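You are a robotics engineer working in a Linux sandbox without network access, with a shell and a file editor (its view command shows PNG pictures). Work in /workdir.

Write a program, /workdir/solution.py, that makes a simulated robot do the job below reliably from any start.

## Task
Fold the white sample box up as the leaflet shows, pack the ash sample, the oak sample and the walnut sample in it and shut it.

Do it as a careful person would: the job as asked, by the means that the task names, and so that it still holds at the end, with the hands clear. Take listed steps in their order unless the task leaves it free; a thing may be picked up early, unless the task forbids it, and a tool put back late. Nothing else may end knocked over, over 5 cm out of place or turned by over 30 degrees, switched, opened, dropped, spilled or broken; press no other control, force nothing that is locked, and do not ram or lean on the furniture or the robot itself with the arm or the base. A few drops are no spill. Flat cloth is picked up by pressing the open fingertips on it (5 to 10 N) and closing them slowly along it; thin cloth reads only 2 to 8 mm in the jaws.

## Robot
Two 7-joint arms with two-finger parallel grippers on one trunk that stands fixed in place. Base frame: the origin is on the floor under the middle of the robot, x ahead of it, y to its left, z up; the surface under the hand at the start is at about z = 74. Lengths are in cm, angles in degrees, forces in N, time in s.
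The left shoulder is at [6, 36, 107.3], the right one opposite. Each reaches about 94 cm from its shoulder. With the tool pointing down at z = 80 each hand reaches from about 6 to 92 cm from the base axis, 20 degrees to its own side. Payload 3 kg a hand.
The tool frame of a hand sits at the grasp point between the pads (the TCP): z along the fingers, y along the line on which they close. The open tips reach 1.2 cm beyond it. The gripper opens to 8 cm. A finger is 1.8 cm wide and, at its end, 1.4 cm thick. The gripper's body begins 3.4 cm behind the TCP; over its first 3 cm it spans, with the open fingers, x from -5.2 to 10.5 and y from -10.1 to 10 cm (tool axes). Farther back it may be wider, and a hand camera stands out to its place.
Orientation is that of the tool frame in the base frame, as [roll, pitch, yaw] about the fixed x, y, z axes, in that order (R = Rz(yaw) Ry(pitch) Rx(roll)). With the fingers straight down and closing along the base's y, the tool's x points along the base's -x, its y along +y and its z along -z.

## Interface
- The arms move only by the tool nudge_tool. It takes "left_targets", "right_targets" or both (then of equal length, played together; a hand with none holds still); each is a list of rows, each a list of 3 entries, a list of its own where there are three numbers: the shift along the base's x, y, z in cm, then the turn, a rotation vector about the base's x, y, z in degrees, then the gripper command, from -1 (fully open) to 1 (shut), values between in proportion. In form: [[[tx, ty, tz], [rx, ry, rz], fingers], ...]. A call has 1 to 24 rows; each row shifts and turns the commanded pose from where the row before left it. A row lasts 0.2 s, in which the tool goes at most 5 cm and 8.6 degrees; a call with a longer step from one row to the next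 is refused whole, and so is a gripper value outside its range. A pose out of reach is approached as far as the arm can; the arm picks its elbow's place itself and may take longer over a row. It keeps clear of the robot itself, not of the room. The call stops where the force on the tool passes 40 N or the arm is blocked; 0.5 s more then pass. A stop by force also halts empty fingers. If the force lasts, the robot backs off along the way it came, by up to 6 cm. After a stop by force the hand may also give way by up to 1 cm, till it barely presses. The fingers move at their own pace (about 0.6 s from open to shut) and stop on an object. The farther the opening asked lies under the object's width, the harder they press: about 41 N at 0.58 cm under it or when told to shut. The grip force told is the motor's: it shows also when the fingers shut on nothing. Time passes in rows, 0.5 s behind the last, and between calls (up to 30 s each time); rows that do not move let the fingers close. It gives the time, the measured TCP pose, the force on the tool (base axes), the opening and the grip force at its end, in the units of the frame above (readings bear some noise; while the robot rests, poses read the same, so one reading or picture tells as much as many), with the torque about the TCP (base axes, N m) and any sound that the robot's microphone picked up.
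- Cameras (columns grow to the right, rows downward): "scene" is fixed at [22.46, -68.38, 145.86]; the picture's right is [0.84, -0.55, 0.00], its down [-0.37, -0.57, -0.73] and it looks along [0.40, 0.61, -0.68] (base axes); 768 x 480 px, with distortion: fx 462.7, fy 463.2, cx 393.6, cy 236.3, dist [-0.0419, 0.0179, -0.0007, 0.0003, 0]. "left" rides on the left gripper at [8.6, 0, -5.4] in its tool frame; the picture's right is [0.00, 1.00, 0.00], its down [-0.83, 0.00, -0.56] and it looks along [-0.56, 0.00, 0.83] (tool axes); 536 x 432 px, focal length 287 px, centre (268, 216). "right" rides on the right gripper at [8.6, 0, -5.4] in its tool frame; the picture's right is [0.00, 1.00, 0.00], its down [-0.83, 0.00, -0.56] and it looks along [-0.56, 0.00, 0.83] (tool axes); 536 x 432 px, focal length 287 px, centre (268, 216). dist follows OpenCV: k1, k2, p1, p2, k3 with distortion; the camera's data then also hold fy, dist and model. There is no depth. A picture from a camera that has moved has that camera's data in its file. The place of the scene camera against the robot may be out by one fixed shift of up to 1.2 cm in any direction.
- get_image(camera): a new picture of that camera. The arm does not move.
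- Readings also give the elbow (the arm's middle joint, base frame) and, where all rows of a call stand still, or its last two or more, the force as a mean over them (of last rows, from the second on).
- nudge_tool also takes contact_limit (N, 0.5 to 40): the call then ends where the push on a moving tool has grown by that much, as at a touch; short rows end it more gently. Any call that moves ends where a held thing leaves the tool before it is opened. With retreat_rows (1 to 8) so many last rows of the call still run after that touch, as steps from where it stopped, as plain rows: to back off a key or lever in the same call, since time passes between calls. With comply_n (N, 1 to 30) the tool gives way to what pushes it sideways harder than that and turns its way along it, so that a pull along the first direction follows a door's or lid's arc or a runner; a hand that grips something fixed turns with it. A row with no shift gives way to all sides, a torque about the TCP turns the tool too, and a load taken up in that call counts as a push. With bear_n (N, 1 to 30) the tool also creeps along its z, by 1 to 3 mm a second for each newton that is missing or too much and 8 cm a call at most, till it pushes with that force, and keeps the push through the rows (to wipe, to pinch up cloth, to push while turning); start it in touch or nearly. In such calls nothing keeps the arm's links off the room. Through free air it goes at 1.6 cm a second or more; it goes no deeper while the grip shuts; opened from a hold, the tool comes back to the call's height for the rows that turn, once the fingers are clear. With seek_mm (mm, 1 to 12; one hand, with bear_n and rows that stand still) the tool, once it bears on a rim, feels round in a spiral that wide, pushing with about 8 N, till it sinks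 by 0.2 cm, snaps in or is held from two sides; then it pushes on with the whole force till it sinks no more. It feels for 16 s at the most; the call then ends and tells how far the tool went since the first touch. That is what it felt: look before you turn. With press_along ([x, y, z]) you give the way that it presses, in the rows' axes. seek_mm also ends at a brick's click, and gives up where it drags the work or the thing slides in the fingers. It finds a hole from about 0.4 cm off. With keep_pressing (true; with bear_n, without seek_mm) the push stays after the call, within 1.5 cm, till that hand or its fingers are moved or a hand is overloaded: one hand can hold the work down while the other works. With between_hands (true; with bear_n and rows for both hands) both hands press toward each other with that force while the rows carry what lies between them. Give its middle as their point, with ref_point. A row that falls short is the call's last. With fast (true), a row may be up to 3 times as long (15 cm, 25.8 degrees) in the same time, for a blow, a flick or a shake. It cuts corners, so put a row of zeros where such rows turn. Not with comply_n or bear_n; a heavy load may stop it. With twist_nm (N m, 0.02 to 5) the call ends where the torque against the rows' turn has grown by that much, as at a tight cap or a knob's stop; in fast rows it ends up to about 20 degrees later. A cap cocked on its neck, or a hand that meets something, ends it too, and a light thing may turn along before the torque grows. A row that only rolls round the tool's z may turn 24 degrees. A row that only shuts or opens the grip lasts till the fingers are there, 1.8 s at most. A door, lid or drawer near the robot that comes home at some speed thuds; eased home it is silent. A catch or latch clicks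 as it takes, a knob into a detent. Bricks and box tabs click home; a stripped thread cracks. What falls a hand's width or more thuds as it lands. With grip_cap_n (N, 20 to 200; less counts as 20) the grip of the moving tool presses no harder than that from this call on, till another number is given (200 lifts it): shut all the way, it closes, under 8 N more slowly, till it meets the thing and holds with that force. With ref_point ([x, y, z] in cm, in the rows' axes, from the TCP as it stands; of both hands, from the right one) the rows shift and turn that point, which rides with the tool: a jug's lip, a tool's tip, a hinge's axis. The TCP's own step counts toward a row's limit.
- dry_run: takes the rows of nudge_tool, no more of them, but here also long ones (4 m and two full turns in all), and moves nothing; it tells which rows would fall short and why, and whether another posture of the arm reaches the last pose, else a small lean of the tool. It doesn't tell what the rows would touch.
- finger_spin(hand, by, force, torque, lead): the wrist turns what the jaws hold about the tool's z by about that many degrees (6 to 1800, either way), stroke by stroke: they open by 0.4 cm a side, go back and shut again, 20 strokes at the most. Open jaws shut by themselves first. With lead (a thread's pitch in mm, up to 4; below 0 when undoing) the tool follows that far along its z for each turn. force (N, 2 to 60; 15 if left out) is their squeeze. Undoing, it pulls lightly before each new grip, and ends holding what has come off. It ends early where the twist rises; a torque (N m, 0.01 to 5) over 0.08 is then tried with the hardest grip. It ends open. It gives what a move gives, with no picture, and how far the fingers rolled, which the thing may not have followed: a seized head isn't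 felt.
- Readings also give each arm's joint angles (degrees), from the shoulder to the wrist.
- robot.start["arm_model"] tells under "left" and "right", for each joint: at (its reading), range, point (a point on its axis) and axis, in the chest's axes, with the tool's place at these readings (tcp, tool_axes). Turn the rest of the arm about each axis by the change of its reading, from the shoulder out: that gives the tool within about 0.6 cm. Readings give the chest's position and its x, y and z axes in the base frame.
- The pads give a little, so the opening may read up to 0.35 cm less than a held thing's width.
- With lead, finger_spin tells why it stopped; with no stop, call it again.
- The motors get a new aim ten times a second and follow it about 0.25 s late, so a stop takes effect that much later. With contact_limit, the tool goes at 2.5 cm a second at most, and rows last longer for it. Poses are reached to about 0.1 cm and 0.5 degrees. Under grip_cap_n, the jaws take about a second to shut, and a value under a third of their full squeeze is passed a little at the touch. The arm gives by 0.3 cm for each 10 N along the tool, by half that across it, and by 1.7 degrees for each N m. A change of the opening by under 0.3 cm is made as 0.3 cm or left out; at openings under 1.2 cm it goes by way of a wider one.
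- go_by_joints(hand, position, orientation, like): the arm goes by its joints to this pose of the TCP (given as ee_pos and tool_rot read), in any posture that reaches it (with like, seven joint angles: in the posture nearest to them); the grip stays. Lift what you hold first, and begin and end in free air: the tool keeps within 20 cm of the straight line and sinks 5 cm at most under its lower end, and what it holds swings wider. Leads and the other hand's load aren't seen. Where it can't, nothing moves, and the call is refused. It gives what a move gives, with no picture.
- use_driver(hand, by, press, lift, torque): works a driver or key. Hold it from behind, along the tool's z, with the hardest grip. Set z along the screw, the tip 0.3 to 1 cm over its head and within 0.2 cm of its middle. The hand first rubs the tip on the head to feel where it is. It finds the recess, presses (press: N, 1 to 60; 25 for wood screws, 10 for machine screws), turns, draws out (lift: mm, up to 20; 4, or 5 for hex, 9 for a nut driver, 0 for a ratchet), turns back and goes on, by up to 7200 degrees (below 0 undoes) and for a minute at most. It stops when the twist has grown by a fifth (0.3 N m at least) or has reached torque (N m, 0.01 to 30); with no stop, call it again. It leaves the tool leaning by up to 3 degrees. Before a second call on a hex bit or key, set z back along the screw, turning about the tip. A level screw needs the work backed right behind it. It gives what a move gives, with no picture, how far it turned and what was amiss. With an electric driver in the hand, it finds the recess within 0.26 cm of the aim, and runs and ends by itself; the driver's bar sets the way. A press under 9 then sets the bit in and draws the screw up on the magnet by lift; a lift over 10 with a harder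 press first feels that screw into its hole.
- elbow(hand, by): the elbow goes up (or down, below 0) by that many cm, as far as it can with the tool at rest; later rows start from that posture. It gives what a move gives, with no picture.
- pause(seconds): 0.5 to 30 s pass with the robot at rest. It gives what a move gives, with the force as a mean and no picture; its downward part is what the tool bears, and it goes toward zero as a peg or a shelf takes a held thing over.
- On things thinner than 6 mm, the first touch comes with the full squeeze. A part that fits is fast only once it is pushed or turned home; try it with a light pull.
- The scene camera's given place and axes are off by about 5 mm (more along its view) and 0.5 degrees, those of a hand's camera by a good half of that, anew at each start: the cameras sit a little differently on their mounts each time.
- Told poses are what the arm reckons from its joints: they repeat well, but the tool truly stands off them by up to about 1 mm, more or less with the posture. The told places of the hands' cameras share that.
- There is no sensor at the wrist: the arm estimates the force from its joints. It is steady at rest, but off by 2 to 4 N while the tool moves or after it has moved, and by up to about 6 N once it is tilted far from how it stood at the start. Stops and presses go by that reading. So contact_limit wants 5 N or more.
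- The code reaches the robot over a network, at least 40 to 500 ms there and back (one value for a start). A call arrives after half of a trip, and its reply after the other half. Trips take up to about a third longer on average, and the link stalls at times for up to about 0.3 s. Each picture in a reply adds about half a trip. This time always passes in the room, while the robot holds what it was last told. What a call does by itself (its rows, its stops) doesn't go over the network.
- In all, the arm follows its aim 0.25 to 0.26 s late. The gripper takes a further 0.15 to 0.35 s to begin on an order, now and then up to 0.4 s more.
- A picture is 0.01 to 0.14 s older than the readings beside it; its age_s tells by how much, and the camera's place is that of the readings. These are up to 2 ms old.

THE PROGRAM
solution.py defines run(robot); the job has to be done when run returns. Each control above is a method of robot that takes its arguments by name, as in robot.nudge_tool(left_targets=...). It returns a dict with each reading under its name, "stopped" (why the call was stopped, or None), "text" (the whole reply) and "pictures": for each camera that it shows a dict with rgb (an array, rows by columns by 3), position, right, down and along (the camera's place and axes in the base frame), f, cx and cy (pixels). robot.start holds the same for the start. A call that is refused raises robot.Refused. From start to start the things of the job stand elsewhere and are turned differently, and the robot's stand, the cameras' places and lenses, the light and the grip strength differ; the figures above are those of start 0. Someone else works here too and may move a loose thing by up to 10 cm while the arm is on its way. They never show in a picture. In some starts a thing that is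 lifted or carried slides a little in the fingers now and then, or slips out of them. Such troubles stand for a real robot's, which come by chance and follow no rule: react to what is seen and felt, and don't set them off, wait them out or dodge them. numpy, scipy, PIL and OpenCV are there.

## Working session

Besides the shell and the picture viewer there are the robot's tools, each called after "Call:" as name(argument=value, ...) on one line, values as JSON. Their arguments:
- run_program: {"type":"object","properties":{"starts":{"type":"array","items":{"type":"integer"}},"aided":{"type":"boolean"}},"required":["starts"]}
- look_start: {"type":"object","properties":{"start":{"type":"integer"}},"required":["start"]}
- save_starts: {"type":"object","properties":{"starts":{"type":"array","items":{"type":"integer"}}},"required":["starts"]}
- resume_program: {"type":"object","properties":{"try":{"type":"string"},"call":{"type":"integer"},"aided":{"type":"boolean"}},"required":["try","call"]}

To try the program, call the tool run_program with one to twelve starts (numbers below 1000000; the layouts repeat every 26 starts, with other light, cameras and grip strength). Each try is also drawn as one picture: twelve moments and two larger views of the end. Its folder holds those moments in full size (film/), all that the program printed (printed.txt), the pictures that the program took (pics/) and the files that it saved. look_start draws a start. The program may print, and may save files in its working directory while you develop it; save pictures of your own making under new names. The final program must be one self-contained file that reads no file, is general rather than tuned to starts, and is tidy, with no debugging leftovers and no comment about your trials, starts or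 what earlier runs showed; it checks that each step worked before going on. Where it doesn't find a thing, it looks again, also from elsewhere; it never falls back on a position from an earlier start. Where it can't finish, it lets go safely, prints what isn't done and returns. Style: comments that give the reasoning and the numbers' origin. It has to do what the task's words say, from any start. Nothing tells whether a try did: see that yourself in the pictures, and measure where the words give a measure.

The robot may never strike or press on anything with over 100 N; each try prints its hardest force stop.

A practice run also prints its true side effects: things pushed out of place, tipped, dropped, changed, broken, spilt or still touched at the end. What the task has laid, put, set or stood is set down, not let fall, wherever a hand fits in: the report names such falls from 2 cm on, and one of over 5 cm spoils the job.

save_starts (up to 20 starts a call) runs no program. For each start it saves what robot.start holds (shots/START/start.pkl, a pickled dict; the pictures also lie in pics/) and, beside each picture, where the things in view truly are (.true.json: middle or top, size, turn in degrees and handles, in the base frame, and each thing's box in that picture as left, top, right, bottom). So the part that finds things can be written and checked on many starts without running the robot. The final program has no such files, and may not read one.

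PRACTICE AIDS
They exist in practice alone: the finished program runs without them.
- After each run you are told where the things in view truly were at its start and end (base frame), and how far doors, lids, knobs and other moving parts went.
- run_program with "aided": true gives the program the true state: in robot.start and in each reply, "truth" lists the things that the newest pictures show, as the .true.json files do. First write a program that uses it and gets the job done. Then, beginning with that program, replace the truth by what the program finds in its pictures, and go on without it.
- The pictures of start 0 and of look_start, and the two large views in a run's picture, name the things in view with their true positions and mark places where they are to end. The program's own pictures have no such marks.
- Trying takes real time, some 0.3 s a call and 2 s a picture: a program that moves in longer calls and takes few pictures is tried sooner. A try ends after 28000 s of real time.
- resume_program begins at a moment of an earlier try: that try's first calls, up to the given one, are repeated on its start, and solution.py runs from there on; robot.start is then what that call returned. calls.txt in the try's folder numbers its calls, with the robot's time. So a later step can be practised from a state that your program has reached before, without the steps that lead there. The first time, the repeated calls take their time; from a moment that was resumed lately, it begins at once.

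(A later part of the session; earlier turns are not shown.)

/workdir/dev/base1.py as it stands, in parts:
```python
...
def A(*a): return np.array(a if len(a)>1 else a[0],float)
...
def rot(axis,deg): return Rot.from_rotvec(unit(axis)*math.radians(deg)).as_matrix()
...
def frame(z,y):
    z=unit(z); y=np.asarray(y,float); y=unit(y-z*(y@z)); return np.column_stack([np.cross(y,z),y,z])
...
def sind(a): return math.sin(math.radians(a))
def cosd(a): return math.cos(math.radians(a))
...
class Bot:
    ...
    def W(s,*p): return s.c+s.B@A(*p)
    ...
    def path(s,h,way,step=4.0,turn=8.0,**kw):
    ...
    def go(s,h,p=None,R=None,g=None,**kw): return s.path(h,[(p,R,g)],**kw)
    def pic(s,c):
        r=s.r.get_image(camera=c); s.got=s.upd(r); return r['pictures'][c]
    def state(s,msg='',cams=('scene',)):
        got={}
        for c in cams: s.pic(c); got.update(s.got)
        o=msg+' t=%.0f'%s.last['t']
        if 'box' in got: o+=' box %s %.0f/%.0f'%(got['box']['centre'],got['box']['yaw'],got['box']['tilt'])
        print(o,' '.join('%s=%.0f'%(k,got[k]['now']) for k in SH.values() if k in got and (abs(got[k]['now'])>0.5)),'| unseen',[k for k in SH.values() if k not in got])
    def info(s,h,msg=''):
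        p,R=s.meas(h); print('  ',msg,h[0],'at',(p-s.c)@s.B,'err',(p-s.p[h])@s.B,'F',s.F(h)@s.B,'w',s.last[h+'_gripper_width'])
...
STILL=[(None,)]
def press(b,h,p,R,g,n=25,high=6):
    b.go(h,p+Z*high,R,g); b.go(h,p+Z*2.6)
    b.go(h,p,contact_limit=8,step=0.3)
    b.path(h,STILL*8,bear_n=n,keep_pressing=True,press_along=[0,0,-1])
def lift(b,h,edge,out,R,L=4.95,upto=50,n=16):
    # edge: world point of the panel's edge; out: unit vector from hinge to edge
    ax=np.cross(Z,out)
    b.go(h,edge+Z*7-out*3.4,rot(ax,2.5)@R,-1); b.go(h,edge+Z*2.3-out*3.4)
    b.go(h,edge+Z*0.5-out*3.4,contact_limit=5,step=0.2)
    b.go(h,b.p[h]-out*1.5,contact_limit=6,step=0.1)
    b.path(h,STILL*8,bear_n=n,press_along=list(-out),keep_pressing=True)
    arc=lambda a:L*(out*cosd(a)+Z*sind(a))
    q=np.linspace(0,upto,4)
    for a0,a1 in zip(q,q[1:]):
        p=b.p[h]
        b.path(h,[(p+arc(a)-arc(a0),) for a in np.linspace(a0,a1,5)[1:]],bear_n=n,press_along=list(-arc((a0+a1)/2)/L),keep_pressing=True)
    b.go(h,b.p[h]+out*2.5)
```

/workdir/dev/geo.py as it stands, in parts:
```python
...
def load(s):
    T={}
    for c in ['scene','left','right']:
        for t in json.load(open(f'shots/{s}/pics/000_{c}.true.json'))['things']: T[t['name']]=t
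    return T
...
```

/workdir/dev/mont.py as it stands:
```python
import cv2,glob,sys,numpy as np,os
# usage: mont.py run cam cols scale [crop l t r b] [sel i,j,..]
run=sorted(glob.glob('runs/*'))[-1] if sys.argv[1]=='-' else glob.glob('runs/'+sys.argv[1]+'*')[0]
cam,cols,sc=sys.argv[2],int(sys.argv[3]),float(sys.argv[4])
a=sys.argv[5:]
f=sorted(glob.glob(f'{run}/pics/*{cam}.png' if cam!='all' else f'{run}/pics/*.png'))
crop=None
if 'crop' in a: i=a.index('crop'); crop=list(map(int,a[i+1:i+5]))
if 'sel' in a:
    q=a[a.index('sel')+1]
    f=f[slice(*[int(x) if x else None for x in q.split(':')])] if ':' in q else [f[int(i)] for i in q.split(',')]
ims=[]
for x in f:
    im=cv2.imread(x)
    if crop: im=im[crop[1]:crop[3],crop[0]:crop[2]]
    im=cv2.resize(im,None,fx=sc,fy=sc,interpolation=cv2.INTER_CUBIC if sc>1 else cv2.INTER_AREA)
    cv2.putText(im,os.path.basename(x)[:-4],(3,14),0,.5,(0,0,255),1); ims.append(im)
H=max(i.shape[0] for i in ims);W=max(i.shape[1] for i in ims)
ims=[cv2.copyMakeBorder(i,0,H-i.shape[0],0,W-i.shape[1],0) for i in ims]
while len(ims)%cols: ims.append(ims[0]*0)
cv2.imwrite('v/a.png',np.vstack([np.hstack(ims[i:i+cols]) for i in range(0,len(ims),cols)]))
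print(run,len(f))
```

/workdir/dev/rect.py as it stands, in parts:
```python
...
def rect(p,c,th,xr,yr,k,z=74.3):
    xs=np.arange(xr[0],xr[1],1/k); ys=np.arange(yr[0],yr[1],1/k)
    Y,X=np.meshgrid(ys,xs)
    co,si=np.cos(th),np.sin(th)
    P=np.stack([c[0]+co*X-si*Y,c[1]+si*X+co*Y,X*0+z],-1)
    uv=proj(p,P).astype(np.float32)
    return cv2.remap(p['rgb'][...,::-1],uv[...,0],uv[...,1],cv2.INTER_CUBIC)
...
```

View /workdir/v/a.png

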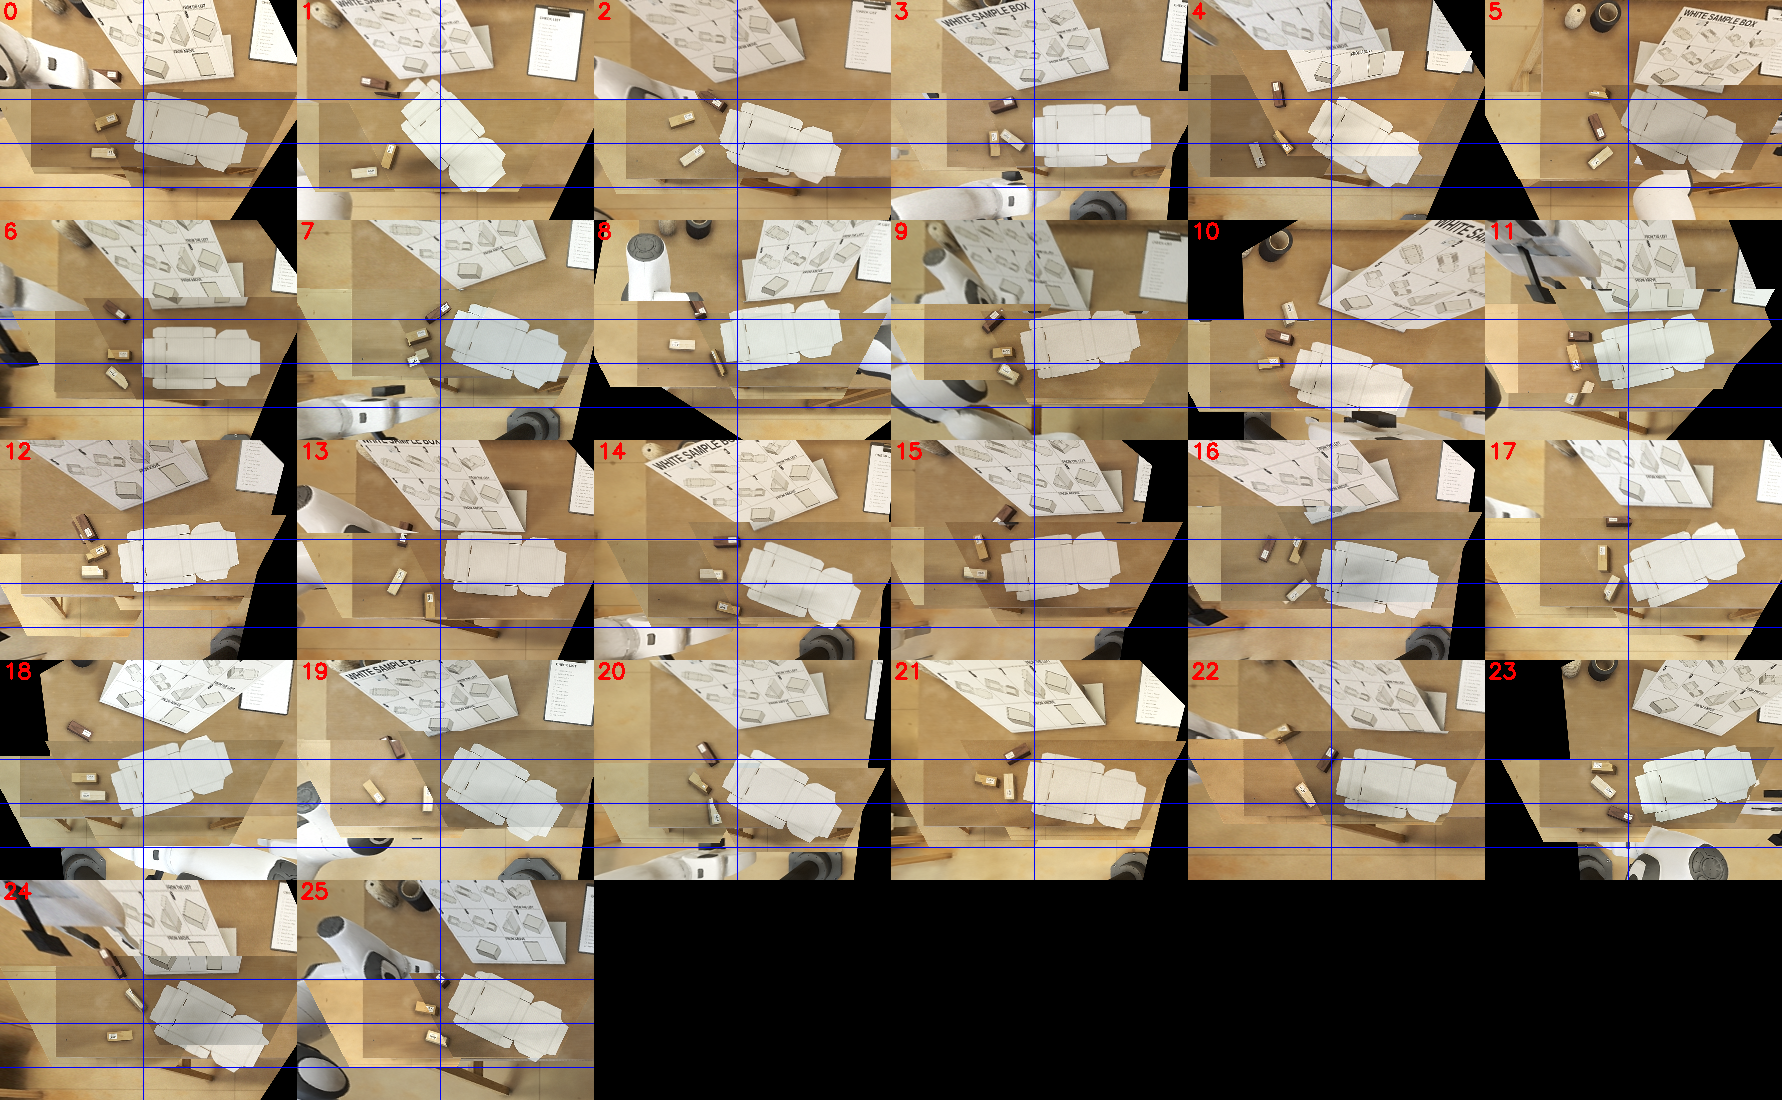

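```bash
cd /workdir
cat > dev/kin.py <<'EOF'
import numpy as np, pickle, math
from scipy.spatial.transform import Rotation as Rot
def rodr(a,t):
    K=np.array([[0,-a[2],a[1]],[a[2],0,-a[0]],[-a[1],a[0],0]]); return np.eye(3)+math.sin(t)*K+(1-math.cos(t))*K@K
class Arm:
    def __init__(s,m,chest=(0,0,107.3)):
        s.q0=np.radians(m['at']); s.lim=np.radians(m['range']); s.pt=np.array(m['point'])+chest
        s.ax=np.array(m['axis']); s.ax/=np.linalg.norm(s.ax,axis=1)[:,None]
        s.tcp=np.array(m['tcp'])+chest; u,_,v=np.linalg.svd(np.array(m['tool_axes']).T); s.R0=u@v
    def fk(s,q):
        R=np.eye(3); t=np.zeros(3); P=[];Ax=[]
        for i in range(7):
            P.append(R@s.pt[i]+t); Ax.append(R@s.ax[i])
            Ri=rodr(s.ax[i],q[i]-s.q0[i]); t=t+R@(s.pt[i]-Ri@s.pt[i]); R=R@Ri
        return R@s.tcp+t,R@s.R0,np.array(P),np.array(Ax)
    def ik(s,p,R,q,it=40,pull=0.0,qp=None):
        q=q.copy()
        for k in range(it):
            pe,Re,P,Ax=s.fk(q)
            e=np.r_[p-pe,30*Rot.from_matrix(R@Re.T).as_rotvec()]
            if np.abs(e).max()<0.01 and not (pull and k<it-8): break
            J=np.vstack([np.cross(Ax,pe-P).T,30*Ax.T])
            n=np.linalg.norm(e); ee=e*min(1,6/max(n,1e-9))
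            Ji=J.T@np.linalg.inv(J@J.T+0.5*np.eye(6)); dq=Ji@ee
            if pull and k<it-8: dq+=pull*(np.eye(7)-Ji@J)@(qp-q)
            q=np.clip(q+dq,s.lim[:,0],s.lim[:,1])
        return q,np.linalg.norm(e)
    def spheres(s,q):
        p,R,P,Ax=s.fk(q); S,U,E,W,F=P[1],P[2],P[3],P[4],P[6]
        n=lambda v:v/np.linalg.norm(v)
        z5=Ax[4]*np.sign(Ax[4]@(W-E)); y5=-Ax[5]; up=-R[:,2]; x6=n((F-W)-up*((F-W)@up))
        o=[(S+(U-S)*k,6.5) for k in (0.3,0.55,0.8)]+[(E+Ax[3]*k,6.2) for k in (-5,0,5)]
        o+=[(W+z5*a+y5*b,r) for a,b,r in ((-32,0,6),(-26,0,6),(-21,2,5.8),(-16,5,4.6),(-11,7.5,3.6),(-6,8,4),(0,8,5),(0,4,5.2))]
        o+=[(W+x6*a+up*b+y5*c,r) for a,b,c,r in ((0,0,-0.5,4.7),(4.4,1.5,0,4.9),(8.8,3.7,0,4.6),(8.8,-1,0,4.7))]
        o+=[(p+R@np.array(c),r) for c,r in (((0,0,-13),4.6),((0,-4,-13),3.2),((0,-7.3,-13),3.0))]
        return np.array([np.r_[c,r] for c,r in o])
def hand_spheres(p,R,w):
    o=[((0,y,z),r) for y in np.linspace(-7.6,7.6,7) for z,r in ((-5.7,2.4),(-7.6,3.0))]
    o+=[((-3.7,0,z),1.8) for z in (-5.4,-7)]+[((8.8,0,-5.5),2.2),((5.5,0,-6.5),1.0)]
    for sg in (-1,1): o+=[((0,sg*(w/2+0.7),0.4),0.9),((0,sg*(w/2+0.9),-1),1.05),((0,sg*(w/2+1.3),-2.5),1.35)]
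    return np.array([np.r_[p+R@np.array(c),r] for c,r in o])
def gap(a,b):
    d=np.linalg.norm(a[:,None,:3]-b[None,:,:3],axis=2)-a[:,3:]-b[:,3]
    i,j=np.unravel_index(d.argmin(),d.shape); return d[i,j],i,j
def model(start=0):
    d=pickle.load(open(f'/workdir/shots/{start}/start.pkl','rb'))
    return {h:Arm(d['arm_model'][h]) for h in ('left','right')}
def body(arm,q,w):
    p,R,_,_=arm.fk(q); return np.vstack([arm.spheres(q),hand_spheres(p,R,w)])
NAMES=['upper']*3+['elbow']*3+['fore']*6+['wrist5']*2+['link6']*4+['link7']*3+['hand']*14+['block']*2+['cam']*2+['finger']*6
EOF
cat > dev/logw.py <<'EOF'

class Logged:
    """dev only: records every call to log.pkl"""
    def __init__(s,r): s._r=r; s.start=r.start; s.Refused=r.Refused; s.L=[]; s.tag=''
    def __getattr__(s,n):
        f=getattr(s._r,n)
        def g(**k):
            r=f(**k)
            s.L.append(dict(call=n,tag=s.tag,kw=k,r={a:b for a,b in r.items() if a!='pictures'}))
            return r
        return g
    def save(s): pickle.dump(s.L,open('log.pkl','wb'))
_run=run
def run(robot):
    r=Logged(robot)
    try: _run(r)
    finally: r.save()
EOF
cat > dev/showlog.py <<'EOF'
import sys,glob,pickle; sys.path.insert(0,'dev')
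from kin import *
np.set_printoptions(suppress=True,linewidth=250,precision=1)
run=sorted(glob.glob('runs/*'))[-1] if sys.argv[1]=='-' else glob.glob('runs/'+sys.argv[1]+'*')[0]
L=pickle.load(open(run+'/log.pkl','rb')); M=model()
a=int(sys.argv[2]) if len(sys.argv)>2 else 0; b=int(sys.argv[3]) if len(sys.argv)>3 else 9999
for i,l in enumerate(L,1):
    r=l['r']
    if not a<=i<=b or l['call'] in('get_image','dry_run'): continue
    q={h:np.radians(r[h+'_joint angles']) for h in M}
    d,u,v=gap(*[body(M[h],q[h],r[h+'_gripper_width']) for h in M])
    hs=[h for h in M if h+'_targets' in l['kw'] or l['kw'].get('hand')==h] or list(M)
    o='%d %.0f %s'%(i,r['t'],l['tag'])
    for h in hs:
        o+=' %s%s F%s w%.1f'%(h[0],np.array2string(np.array(r[h+'_ee_pos']),precision=2),np.array(r[h+'_wrist_force']),r[h+'_gripper_width'])
        if 'q' in sys.argv: o+=' q%s'%np.degrees(q[h]).round().astype(int)
    print(o,'gap %.1f %s/%s'%(d,NAMES[u],NAMES[v]),'STOP' if r['stopped'] else '','LEANT' if 'leant' in r['text'] else '')
EOF
cat > dev/t1.py <<'EOF'
def run(robot):
    b=Bot(robot); B=b.B
    R=B@rot(X,12)@frame(-Z,-X)
    b.go('right',b.W(10.6,-10,15),R)
    b.go('left',b.W(-3.5,10,20),B@rot(X,-25)@frame(-Z,-X))
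    press(b,'left',b.W(-3.5,4,0.5),None,-1,28)
    lift(b,'right',b.W(14.1,-4.5,0),B@X,B@rot(X,0)@frame(-Z,-X))
    b.state('lifted'); B=b.B
    L=4.95
    def tcp(a,d=0.9,out=0.0): return b.W(9.15+L*cosd(a)+0.15*sind(a)+out-4,-4.5,0.15+L*sind(a)-d+1.2)
    cur=b.T['LS']['now']
    if cur<18: return
    b.go('right',None,R)
    for goal in (90,110,130,150,165):
        b.go('right',tcp(cur,out=0.6))
        b.path('right',[(tcp(a,out=-0.3),) for a in np.linspace(cur,goal,8)],step=0.7); b.info('right','at %d'%goal)
        b.state('held')
        b.path('right',[(tcp(a,out=0.8),) for a in np.linspace(goal,goal*0.45,6)],step=1.5)
        b.state('free'); cur=b.T['LS']['now']
EOF
python3 - <<'EOF'
import sys; sys.path.insert(0,'dev')
exec(open('dev/base1.py').read())
from kin import *
M=model(10)
B=rot(Z,-16); c=A(52.4,-2.3,74)
for nm,RL in (('old',B@rot(X,-12)@frame(-Z,X)),('new',B@rot(X,-25)@frame(-Z,-X)),('n2',B@rot(X,-25)@frame(-Z,X))):
    qs={}
    for h,p,R in (('left',c+B@A(-3.5,4,1.6),RL),('right',c+B@A(10.1,-4.5,1.4),B@frame(-Z,-X))):
        qs[h],e=M[h].ik(p,R,M[h].q0,it=100); print(h,np.degrees(qs[h]).round(),e)
    d,u,v=gap(*[body(M[h],qs[h],8) for h in M]); print(nm,d,NAMES[u],NAMES[v])
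EOF
```

```text
left [ 19.  35.  16. 126.   8.  17. -82.] 0.0001903717608471622
right [ 17.  41.   8. 111. -11.  29. -41.] 0.0003490841754057593
old 3.794390630628569 block hand
left [ 15.  36.  20. 125.  42.  19.  65.] 0.00020369129975241954
right [ 17.  41.   8. 111. -11.  29. -41.] 0.0003490841754057593
new 1.5687097125864096 cam hand
left [  18.   36.   17.  124.   45.   20. -117.] 0.0011075538565257993
right [ 17.  41.   8. 111. -11.  29. -41.] 0.0003490841754057593
n2 4.796268237013158 block hand
```

```bash
cd /workdir; sed -i "s/B@rot(X,-25)@frame(-Z,-X))/B@rot(X,-12)@frame(-Z,X))/" dev/t1.py; cat dev/base1.py dev/t1.py dev/logw.py > solution.py
```

```text
(no output)
```

Call:
run_program(starts=[10], aided=true)

```text
start 10: the program ran to its end; ended at 26 s after 16 calls; force stops 0; side effects: sample box is still touched; picture: runs/011_start10/film.png
truly, at the start (base frame, cm): white sample box middle [52.4, -2.3, 74.1], turned 164.0 degrees; ash sample middle [82.0, 19.7, 74.8], turned 18.0 degrees; white sample box inside top [52.3, -2.4, 74.3], turned 164.0 degrees; oak sample middle [59.0, 27.0, 74.8], turned -86.0 degrees; walnut sample middle [70.5, 22.2, 74.8], turned -104.0 degrees; white sample box back wall middle [49.3, -12.9, 74.1], turned to -0.0 degrees (shut 90.0, open 0.0); white sample box right back ear middle [38.2, -9.7, 74.1], turned to 0.0 degrees (shut 90.0, open 0.0); white sample box right side middle [41.2, 1.0, 74.1], turned to -0.0 degrees (shut 90.0, open 0.0); white sample box left back ear middle [60.4, -16.1, 74.1], turned to 0.0 degrees (shut 90.0, open 0.0); white sample box left side middle [63.5, -5.5, 74.1], turned to 0.0 degrees (shut 90.0, open 0.0); white sample box lid middle [46.3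, -23.1, 74.1], turned to -0.0 degrees (shut 90.0, open 0.0); white sample box front wall middle [55.5, 8.4, 74.1], turned to -0.0 degrees (shut 90.0, open 0.0); white sample box right lid wing middle [36.1, -20.5, 74.1], turned to 0.0 degrees (shut 90.0, open 0.0); white sample box right front ear middle [44.4, 11.8, 74.1], turned to -0.0 degrees (shut 90.0, open 0.0); white sample box wall top middle [56.3, 11.1, 74.1], turned to -0.0 degrees (shut 90.0, open 0.0); white sample box left lid wing middle [56.4, -26.4, 74.1], turned to 0.0 degrees (shut 90.0, open 0.0)
truly, at the end (base frame, cm): white sample box middle [52.4, -2.3, 74.1], turned 163.0 degrees; ash sample middle [82.0, 19.7, 74.8], turned 18.0 degrees; oak sample middle [59.0, 27.0, 74.8], turned -86.0 degrees; walnut sample middle [70.5, 22.2, 74.8], turned -104.0 degrees; white sample box left side middle [63.5, -5.7, 74.5], turned to 7.8 degrees (shut 90.0, open 0.0); white sample box front wall middle [55.6, 8.3, 74.1], turned to 0.0 degrees (shut 90.0, open 0.0); white sample box left back ear middle [60.2, -16.3, 74.5], turned to 0.0 degrees (shut 90.0, open 0.0); white sample box right side middle [41.2, 1.0, 74.2], turned to 0.1 degrees (shut 90.0, open 0.0); white sample box wall top middle [56.4, 11.0, 74.2], turned to -0.0 degrees (shut 90.0, open 0.0); white sample box back wall middle [49.1, -13.0, 74.1], turned to 0.0 degrees (shut 90.0, open 0.0); white sample box right front ear middle [44.5, 11.8, 74.2], turned to 0.0 degrees (shut 90.0, open 0.0); white sample box inner wall middle [57.2, 13.6, 74.2], turned to -0.0 degrees (shut 90.0, open 0.0); white sample box left front ear middle [66.7, 5.1, 74.5], turned to 0.0 degrees (shut 90.0, open 0.0); white sample box lid middle [46.1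, -23.1, 74.2], turned to -0.0 degrees (shut 90.0, open 0.0); leaflet middle [89.4, -16.3, 87.3], turned -109.0 degrees
truly, parts that move: white sample box back wall turns from 90 (shut) to 0 (open) degrees: -0 at the start, -0 to -0 on the way, 0 at the end; white sample box right back ear turns from 90 (shut) to 0 (open) degrees: 0 at the start, 0 to 0 on the way, 0 at the end; white sample box right side turns from 90 (shut) to 0 (open) degrees: -0 at the start, -0 to 0.1 on the way, 0.1 at the end; white sample box left back ear turns from 90 (shut) to 0 (open) degrees: 0 at the start, 0 to 0 on the way, 0 at the end; white sample box left side turns from 90 (shut) to 0 (open) degrees: 0 at the start, 0 to 19.2 on the way, 7.8 at the end; white sample box lid turns from 90 (shut) to 0 (open) degrees: -0 at the start, -0 to -0 on the way, -0 at the end; white sample box front wall turns from 90 (shut) to 0 (open) degrees: -0 at the start, -0 to -0 on the way, 0 at the end; white sample box right lid wing turns from 90 (shut) to 0 (open) degrees: 0 at the start, 0 to 0 on the way, 0 at the end
   ! the right forearm leant on something, up to 7 N
lifted t=26 box [52.4, -2.3, 74.1] 163/0 LS=8 | unseen ['LID', 'RW', 'FL']
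```

```bash
cd /workdir; python3 dev/showlog.py - 0 20 q
```

```text
1 3  r[ 59.82 -14.88  89.  ] F[-2.  -0.5  0.7] w8.0 q[ 11  18   9 126  14  29 -66] gap 37.1 hand/hand  
2 6  l[51.82  8.16 93.91] F[ 0.1  0.7 -0.8] w8.0 q[ 23   8   6 131  17  40 -90] gap 15.5 block/hand  
3 7  l[50.15  2.47 80.41] F[-1.1  0.6  0.1] w8.0 q[ 26  27  10 128  18  23 -88] gap 11.4 hand/block  
4 8  l[50.13  2.47 77.04] F[ 0.5  1.7 -0.4] w8.0 q[ 26  32  10 126  19  19 -89] gap 11.8 wrist5/hand  
5 10  l[50.19  2.49 75.67] F[1.4 2.1 0.6] w8.0 q[ 26  34  11 126  18  18 -89] gap 11.6 wrist5/hand STOP 
6 13  l[50.2   2.48 75.62] F[-8.1  6.6 28.3] w8.0 q[ 26  35  10 125  18  18 -89] gap 11.6 wrist5/hand  
7 14  r[61.41 -9.71 81.05] F[ 0.2 -1.3  1.2] w8.0 q[ 23  34   2 111   0  37 -49] gap 5.1 hand/block  
8 15  r[61.41 -9.63 76.32] F[-0.4  1.4  0.9] w8.0 q[ 23  40   2 110   0  32 -49] gap 4.1 hand/hand  
9 17  r[61.43 -9.61 75.48] F[-1.3  1.   0.9] w8.0 q[ 23  41   2 109   0  31 -49] gap 4.1 hand/hand STOP 
10 18  r[61.21 -9.55 75.48] F[-1.2 -1.1  3.4] w8.0 q[ 23  41   2 110  -1  31 -49] gap 4.1 hand/hand STOP 
11 20  r[60.6  -9.67 75.7 ] F[14.2 -9.1 -0.1] w8.0 q[ 23  40   2 112  -1  30 -48] gap 4.0 block/hand  
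12 22  r[60.32 -9.55 77.07] F[12.5 -6.9  0.2] w8.0 q[ 24  38   2 113  -1  31 -48] gap 3.9 hand/block  
13 23  r[58.81 -8.88 78.03] F[ 0.2 -1.4  0.4] w8.0 q[ 24  36   3 115  -1  31 -47] gap 2.6 hand/block  
14 25  r[56.15 -8.12 77.58] F[-1.7 -0.2  3.2] w8.0 q[ 13  35  15 119 -15  30 -36] gap 1.6 hand/block  LEANT
15 26  r[58.49 -8.86 77.43] F[-2.1 -0.1  1.3] w8.0 q[ 12  37  15 115 -15  31 -38] gap 2.5 hand/block  
```

```bash
cd /workdir; python3 - <<'EOF'
s=open('dev/kin.py').read()
s=s.replace("y5=-Ax[5];","sg=1 if s.pt[0,1]>0 else -1; y5=sg*Ax[5];").replace("((0,-4,-13),3.2),((0,-7.3,-13),3.0)","((0,4*sg,-13),3.2),((0,7.3*sg,-13),3.0)")
open('dev/kin.py','w').write(s)
s=open('dev/base1.py').read()
s=s[:s.index('def lift(')]+'''def lift(b,h,edge,out,R,L=4.95,n=14,a1=24,a2=60):
    # edge: world point of the panel's edge; out: unit vector from hinge to edge
    ax=np.cross(Z,out)
    b.go(h,edge+Z*7-out*3.4,rot(ax,2.5)@R,-1); b.go(h,edge+Z*2.3-out*3.4)
    b.go(h,edge+Z*0.5-out*3.4,contact_limit=5,step=0.2); p0=b.p[h].copy()
    b.go(h,b.p[h]-out*1.5,contact_limit=6,step=0.1)
    arc=lambda a:L*(out*cosd(a)+Z*sind(a))
    p=b.p[h]
    b.path(h,STILL*6+[(p+arc(a)-arc(0),) for a in np.linspace(0,a1,6)[1:]],bear_n=n,press_along=list(-out))
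    b.info(h,'stage1')
    b.path(h,[(b.p[h]+out*1.5,),(p0+Z*0.15,)]); b.state('after 1')
    b.go(h,b.p[h]-out*2,contact_limit=6,step=0.2); b.info(h,'edge2')
    p=b.p[h]
    b.path(h,STILL*4+[(p+arc(a)-arc(10),) for a in np.linspace(10,a2,9)[1:]],bear_n=10,press_along=list(-out))
    b.info(h,'stage2')
'''
open('dev/base1.py','w').write(s)
EOF
cat > dev/t1.py <<'EOF'
def run(robot):
    b=Bot(robot); B=b.B
    R=B@rot(X,20)@frame(-Z,-X)
    b.go('right',b.W(10.6,-10,15),R)
    b.go('left',b.W(-4,10,20),B@rot(X,-15)@frame(-Z,X))
    press(b,'left',b.W(-4,4,0.5),None,-1,28)
    lift(b,'right',b.W(14.1,-4.5,0),B@X,R)
    b.state('lifted'); B=b.B
    L=4.95
    def tcp(a,d=0.9,out=0.0): return b.W(9.15+L*cosd(a)+0.15*sind(a)+out-4,-4.5,0.15+L*sind(a)-d+1.3)
    cur=b.T['LS']['now']
    if cur<40: return
    b.go('right',None,R)
    for goal in (90,110,130,150,165):
        b.path('right',[(tcp(a,out=-0.3),) for a in np.linspace(cur,goal,8)],step=0.7); b.info('right','at %d'%goal)
        b.state('held')
        b.path('right',[(tcp(a,out=0.8),) for a in np.linspace(goal,goal*0.45,6)],step=1.5)
        b.state('free'); cur=b.T['LS']['now']
EOF
cat dev/base1.py dev/t1.py dev/logw.py > solution.py
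```

```text
(no output)
```

Call:
run_program(starts=[10], aided=true)

```text
start 10: the program ran to its end; ended at 59 s after 37 calls; force stops 0; side effects: sample box is still touched; sample box right side is still touched; picture: runs/012_start10/film.png
truly, at the start (base frame, cm): white sample box middle [52.4, -2.3, 74.1], turned 164.0 degrees; ash sample middle [82.0, 19.7, 74.8], turned 18.0 degrees; white sample box inside top [52.3, -2.4, 74.3], turned 164.0 degrees; oak sample middle [59.0, 27.0, 74.8], turned -86.0 degrees; walnut sample middle [70.5, 22.2, 74.8], turned -104.0 degrees; white sample box back wall middle [49.3, -12.9, 74.1], turned to -0.0 degrees (shut 90.0, open 0.0); white sample box right back ear middle [38.2, -9.7, 74.1], turned to 0.0 degrees (shut 90.0, open 0.0); white sample box right side middle [41.2, 1.0, 74.1], turned to -0.0 degrees (shut 90.0, open 0.0); white sample box left back ear middle [60.4, -16.1, 74.1], turned to 0.0 degrees (shut 90.0, open 0.0); white sample box left side middle [63.5, -5.5, 74.1], turned to 0.0 degrees (shut 90.0, open 0.0); white sample box lid middle [46.3, -23.1, 74.1], turned to -0.0 degrees (shut 90.0, open 0.0); white sample box front wall middle [55.5, 8.4, 74.1], turned to -0.0 degrees (shut 90.0, open 0.0); white sample box right lid wing middle [36.1, -20.5, 74.1], turned to 0.0 degrees (shut 90.0, open 0.0); white sample box right front ear middle [44.4, 11.8, 74.1], turned to -0.0 degrees (shut 90.0, open 0.0); white sample box wall top middle [56.3, 11.1, 74.1], turned to -0.0 degrees (shut 90.0, open 0.0); white sample box left lid wing middle [56.4, -26.4, 74.1], turned to 0.0 degrees (shut 90.0, open 0.0)
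truly, at the end (base frame, cm): white sample box middle [52.3, -2.4, 74.1], turned 163.0 degrees; ash sample middle [82.0, 19.7, 74.8], turned 18.0 degrees; white sample box inside top [52.3, -2.5, 74.3], turned 163.0 degrees; oak sample middle [59.0, 27.0, 74.8], turned -86.0 degrees; walnut sample middle [70.5, 22.2, 74.8], turned -104.0 degrees; white sample box left side middle [61.2, -5.1, 76.6], turned to 87.2 degrees (shut 90.0, open 0.0); white sample box left back ear middle [59.7, -15.6, 76.5], turned to -38.3 degrees (shut 90.0, open 0.0); white sample box front wall middle [55.6, 8.2, 74.1], turned to 0.0 degrees (shut 90.0, open 0.0); white sample box right side middle [41.2, 1.0, 74.2], turned to 0.2 degrees (shut 90.0, open 0.0); white sample box wall top middle [56.4, 10.9, 74.2], turned to -0.0 degrees (shut 90.0, open 0.0); white sample box right front ear middle [44.5, 11.8, 74.2], turned to 0.0 degrees (shut 90.0, open 0.0); white sample box back wall middle [49.0, -13.0, 74.2], turned to 0.1 degrees (shut 90.0, open 0.0); white sample box inner wall middle [57.2, 13.5, 74.2], turned to -0.0 degrees (shut 90.0, open 0.0); white sample box left front ear middle [66.0, 4.5, 76.5], turned to -38.3 degrees (shut 90.0, open 0.0); white sample box right back ear middle [38.0, -9.5, 74.2], turned to 0.1 degrees (shut 90.0, open 0.0); white sample box left lid wing middle [55.9, -26.6, 74.2], turned to -0.0 degrees (shut 90.0, open 0.0)
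truly, parts that move: white sample box back wall turns from 90 (shut) to 0 (open) degrees: -0 at the start, -0 to 0.1 on the way, 0.1 at the end; white sample box right back ear turns from 90 (shut) to 0 (open) degrees: 0 at the start, 0 to 0.1 on the way, 0.1 at the end; white sample box right side turns from 90 (shut) to 0 (open) degrees: -0 at the start, -0 to 0.2 on the way, 0.2 at the end; white sample box left back ear turns from 90 (shut) to 0 (open) degrees: 0 at the start, -78.8 to 0 on the way, -38.3 at the end; white sample box left side turns from 90 (shut) to 0 (open) degrees: 0 at the start, 0 to 161.5 on the way, 87.2 at the end; white sample box lid turns from 90 (shut) to 0 (open) degrees: -0 at the start, -0.1 to -0 on the way, -0.1 at the end; white sample box front wall turns from 90 (shut) to 0 (open) degrees: -0 at the start, -0 to -0 on the way, 0 at the end; white sample box right lid wing turns from 90 (shut) to 0 (open) degrees: 0 at the start, 0 to 0 on the way, 0 at the end
   stage1 r at [ 9.39 -4.85  3.88] err [0. 0. 0.] F [10.83 -3.66  1.3 ] w 8.01
after 1 t=23 box [52.3, -2.3, 74.1] 163/0 LS=7 | unseen ['LID', 'RW', 'FL']
   edge2 r at [10.08 -4.14  1.75] err [0. 0. 0.] F [ 0.74 -0.71  5.4 ] w 8.01
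   stage2 r at [ 8.05 -4.21  5.2 ] err [0. 0. 0.] F [6.99 1.41 2.6 ] w 8.01
lifted t=28 box [52.2, -2.4, 74.1] 163/0 LS=55 | unseen ['LID', 'RW', 'FL']
   at 90 r at [ 4.93 -4.55  5.38] err [-0.07 -0.05 -0.12] F [ 2.94 -1.4   1.  ] w 8.01
held t=32 box [52.3, -2.4, 74.1] 163/0 LS=96 | unseen ['LW', 'RW', 'FL']
free t=34 box [52.3, -2.4, 74.1] 163/0 LS=47 | unseen ['LID', 'RW', 'FL']
   at 110 r at [ 3.17 -4.47  5.23] err [-0.12  0.03  0.03] F [ 4.01 -1.49  2.2 ] w 8.01
held t=38 box [52.3, -2.4, 74.1] 163/0 LS=120 | unseen ['LW', 'RW', 'FL']
free t=40 box [52.3, -2.4, 74.1] 163/0 LS=60 | unseen ['LID', 'RW', 'FL']
   at 130 r at [ 1.97 -4.46  4.57] err [0.19 0.04 0.23] F [ 5.27 -1.84  6.9 ] w 8.01
held t=44 box [52.3, -2.4, 74.1] 163/0 LS=138 LFE=-6 LBE=-6 | unseen ['LW', 'RW', 'FL']
free t=46 box [52.3, -2.4, 74.1] 163/0 LS=70 LFE=-1 LBE=-1 | unseen ['LID', 'RW', 'FL']
   at 150 r at [ 1.4  -4.4   3.89] err [0.76 0.1  0.86] F [17.53 -1.23 16.1 ] w 8.01
held t=50 box [52.3, -2.4, 74.1] 163/0 LS=148 LFE=-31 LBE=-31 | unseen ['LW', 'RW', 'FL']
free t=52 box [52.3, -2.4, 74.1] 163/0 LS=79 LFE=-18 LBE=-18 | unseen ['LID', 'RW', 'FL']
   at 165 r at [ 0.83 -4.44  3.  ] err [0.72 0.06 1.17] F [13.37 -1.66 22.6 ] w 8.01
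held t=56 box [52.3, -2.4, 74.1] 163/0 LS=162 LFE=-79 LBE=-79 | unseen ['LW', 'RW', 'FL']
free t=59 box [52.3, -2.4, 74.1] 163/0 LS=87 LFE=-38 LBE=-38 | unseen ['LID', 'RW', 'FL']
```

```bash
cd /workdir
sed -n '18,30p' runs/012_start10/calls.txt | tr '\n' ';'
cat > dev/t1.py <<'EOF'
def run(robot):
    b=Bot(robot); b.state('start'); B=b.B
    L=4.95
    def tcp(a,d=0.9,out=0.0): return b.W(9.15+L*cosd(a)+0.15*sind(a)+out-4,-4.5,0.15+L*sind(a)-d+1.3)
    def fold(goal,hold=0):
        cur=b.T['LS']['now']
        b.path('right',[(tcp(a,out=-0.3),) for a in np.linspace(cur,goal,8)],step=0.7)
        for i in range(hold): robot.pause(seconds=30)
        b.state('held')
        b.path('right',[(tcp(a,out=0.8),) for a in np.linspace(goal,goal*0.45,6)],step=1.5)
        b.state('free')
    fold(110,2); fold(110); fold(110); fold(120)
    # back ear, with the back of the open fingers
    a=b.T['LS']['now']
    R=B@frame(-Z,-X)
    b.go('right',b.p['right']+Z*6); b.go('right',b.W(14.5,-12.5,10),R,1); b.go('right',b.W(14.5,-12.5,3.4))
    def ear(f,r=4.2,h=2.2):
        u=A(cosd(a),0,sind(a)); n=A(-sind(a),0,cosd(a))
        d=-Y*cosd(f)+n*sind(f); m=Y*sind(f)+n*cosd(f)
        q=A(9.15,-8.32,0.15)+u*2.2+d*r-m*(0.15+1.4*abs(cosd(f))+0.9*abs(sind(f)))
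        return b.W(q[0],q[1],3.4)
    cur=0
    for goal in (90,130,160):
        b.path('right',[(ear(f),) for f in np.linspace(cur-10,goal,10)],step=1); b.info('right'); b.state('held')
        b.path('right',[(ear(f),) for f in np.linspace(goal,goal*0.35,6)],step=1.5); b.state('free'); cur=goal*.45
EOF
cat dev/base1.py dev/t1.py dev/logw.py > solution.py
```

```text
18 31.6 s nudge_tool;19 31.6 s get_image;20 33.5 s nudge_tool;21 33.6 s get_image;22 37.6 s nudge_tool;23 37.7 s get_image;24 39.5 s nudge_tool;25 39.6 s get_image;26 43.6 s nudge_tool;27 43.7 s get_image;28 45.5 s nudge_tool;29 45.6 s get_image;30 49.6 s nudge_tool;
```

Call:
resume_program(try="012_start10", call=21, aided=true)

```text
start 10: the program ran to its end; ended at 135 s after 34 calls; force stops 0; side effects: sample box is still touched; sample box right side is still touched; picture: runs/013_start10/film.png
truly, at the start (base frame, cm): white sample box middle [52.4, -2.3, 74.1], turned 164.0 degrees; ash sample middle [82.0, 19.7, 74.8], turned 18.0 degrees; white sample box inside top [52.3, -2.4, 74.3], turned 164.0 degrees; oak sample middle [59.0, 27.0, 74.8], turned -86.0 degrees; walnut sample middle [70.5, 22.2, 74.8], turned -104.0 degrees; white sample box back wall middle [49.3, -12.9, 74.1], turned to -0.0 degrees (shut 90.0, open 0.0); white sample box right back ear middle [38.2, -9.7, 74.1], turned to 0.0 degrees (shut 90.0, open 0.0); white sample box right side middle [41.2, 1.0, 74.1], turned to -0.0 degrees (shut 90.0, open 0.0); white sample box left back ear middle [60.4, -16.1, 74.1], turned to 0.0 degrees (shut 90.0, open 0.0); white sample box left side middle [63.5, -5.5, 74.1], turned to 0.0 degrees (shut 90.0, open 0.0); white sample box lid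 middle [46.3, -23.1, 74.1], turned to -0.0 degrees (shut 90.0, open 0.0); white sample box front wall middle [55.5, 8.4, 74.1], turned to -0.0 degrees (shut 90.0, open 0.0); white sample box right lid wing middle [36.1, -20.5, 74.1], turned to 0.0 degrees (shut 90.0, open 0.0); white sample box right front ear middle [44.4, 11.8, 74.1], turned to -0.0 degrees (shut 90.0, open 0.0); white sample box wall top middle [56.3, 11.1, 74.1], turned to -0.0 degrees (shut 90.0, open 0.0); white sample box left lid wing middle [56.4, -26.4, 74.1], turned to 0.0 degrees (shut 90.0, open 0.0)
truly, at the end (base frame, cm): white sample box middle [52.4, -2.4, 74.1], turned 163.0 degrees; ash sample middle [82.0, 19.7, 74.8], turned 18.0 degrees; white sample box inside top [52.3, -2.6, 74.3], turned 163.0 degrees; oak sample middle [59.0, 27.0, 74.8], turned -86.0 degrees; walnut sample middle [70.5, 22.2, 74.8], turned -104.0 degrees; white sample box left back ear middle [57.2, -12.9, 77.5], turned to 83.3 degrees (shut 90.0, open 0.0); white sample box front wall middle [55.6, 8.2, 74.2], turned to 0.0 degrees (shut 90.0, open 0.0); white sample box back wall middle [49.1, -13.0, 74.1], turned to 0.0 degrees (shut 90.0, open 0.0); white sample box right side middle [41.3, 1.0, 74.2], turned to 0.1 degrees (shut 90.0, open 0.0); white sample box wall top middle [56.5, 10.9, 74.2], turned to -0.0 degrees (shut 90.0, open 0.0); white sample box right front ear middle [44.6, 11.8, 74.2], turned to 0.0 degrees (shut 90.0, open 0.0); white sample box left lid wing middle [56.0, -26.6, 74.2], turned to -0.0 degrees (shut 90.0, open 0.0); white sample box left side middle [62.1, -5.4, 76.4], turned to 65.1 degrees (shut 90.0, open 0.0); white sample box lid middle [46.0, -23.2, 74.2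], turned to -0.0 degrees (shut 90.0, open 0.0); white sample box inner wall middle [57.3, 13.5, 74.2], turned to -0.0 degrees (shut 90.0, open 0.0); white sample box left front ear middle [65.4, 5.4, 76.4], turned to 0.0 degrees (shut 90.0, open 0.0)
truly, parts that move: white sample box back wall turns from 90 (shut) to 0 (open) degrees: -0 at the start, -0 to -0 on the way, 0 at the end; white sample box right back ear turns from 90 (shut) to 0 (open) degrees: 0 at the start, 0 to 0.1 on the way, 0.1 at the end; white sample box right side turns from 90 (shut) to 0 (open) degrees: -0 at the start, -0 to 0.1 on the way, 0.1 at the end; white sample box left back ear turns from 90 (shut) to 0 (open) degrees: 0 at the start, 0 to 160.7 on the way, 83.3 at the end; white sample box left side turns from 90 (shut) to 0 (open) degrees: 0 at the start, 0 to 128.7 on the way, 65.1 at the end; white sample box lid turns from 90 (shut) to 0 (open) degrees: -0 at the start, -0 to -0 on the way, -0 at the end; white sample box front wall turns from 90 (shut) to 0 (open) degrees: -0 at the start, -0 to -0 on the way, 0 at the end; white sample box right lid wing turns from 90 (shut) to 0 (open) degrees: 0 at the start, 0 to 0 on the way, 0 at the end
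start t=34 box [52.3, -2.4, 74.1] 163/0 LS=47 | unseen ['LID', 'RW', 'FL']
held t=38 box [52.3, -2.4, 74.1] 163/0 LS=117 | unseen ['LW', 'RW', 'FL']
free t=101 box [52.3, -2.4, 74.1] 163/0 LS=69 | unseen ['LID', 'RW', 'FL']
held t=104 box [52.3, -2.4, 74.1] 163/0 LS=118 | unseen ['LW', 'RW', 'FL']
free t=105 box [52.3, -2.4, 74.1] 163/0 LS=69 | unseen ['LID', 'RW', 'FL']
held t=108 box [52.3, -2.4, 74.1] 163/0 LS=117 | unseen ['LW', 'RW', 'FL']
free t=110 box [52.3, -2.4, 74.1] 163/0 LS=69 | unseen ['LID', 'RW', 'FL']
held t=113 box [52.3, -2.4, 74.1] 163/0 LS=129 | unseen ['LW', 'RW', 'FL']
free t=115 box [52.4, -2.4, 74.1] 163/0 LS=71 | unseen ['LID', 'RW', 'FL']
    r at [ 6.01 -9.43  3.48] err [ 0.13 -0.06  0.08] F [-1.23 -3.51  0.3 ] w 0.0
held t=122 box [52.4, -2.4, 74.1] 163/0 LS=86 LBE=91 | unseen ['RBE', 'RW', 'FL']
free t=124 box [52.4, -2.4, 74.1] 163/0 LS=70 LBE=45 | unseen ['RBE', 'RW', 'FL']
    r at [ 5.92 -6.97  3.44] err [ 0.17 -0.02  0.04] F [-1.5  -2.97  1.3 ] w 0.0
held t=127 box [52.4, -2.4, 74.1] 163/0 LS=71 LBE=134 | unseen ['RBE', 'RW', 'FL']
free t=129 box [52.4, -2.4, 74.1] 163/0 LS=67 LBE=68 | unseen ['RBE', 'RW', 'FL']
    r at [ 6.97 -4.97  3.43] err [0.05 0.01 0.03] F [-2.78 -2.21  1.1 ] w 0.0
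held t=132 box [52.4, -2.4, 74.1] 163/0 LS=66 LBE=161 | unseen ['LID', 'RW', 'FL']
free t=135 box [52.4, -2.4, 74.1] 163/0 LS=65 LBE=83 | unseen ['RBE', 'RW', 'FL']
```

```bash
cd /workdir; cat > dev/t1.py <<'EOF'
def run(robot):
    b=Bot(robot); b.state('start'); B=b.B
    L=4.95
    def tcp(a,d=0.9,out=0.0): return b.W(9.15+L*cosd(a)+0.15*sind(a)+out-4,-4.5,0.15+L*sind(a)-d+1.3)
    def ang(): b.pic('scene'); return b.T['LS']['now']
    def fold(goal,hold=0):
        cur=b.T['LS']['now']
        b.path('right',[(tcp(a,out=-0.3),) for a in np.linspace(cur,goal,8)],step=0.7)
        a0=ang()
        for i in range(hold): robot.pause(seconds=15)
        a1=ang()
        b.path('right',[(tcp(a,out=0.8),) for a in np.linspace(goal,goal*0.45,6)],step=1.5)
        print('hold',hold*15,a0,a1,'free',ang())
    fold(122,0); fold(122,1); fold(122,1); fold(122,2); fold(122,4); fold(122,12)
    for i in range(4): robot.pause(seconds=30); print(ang())
EOF
cat dev/base1.py dev/t1.py dev/logw.py > solution.py
```

```text
(no output)
```

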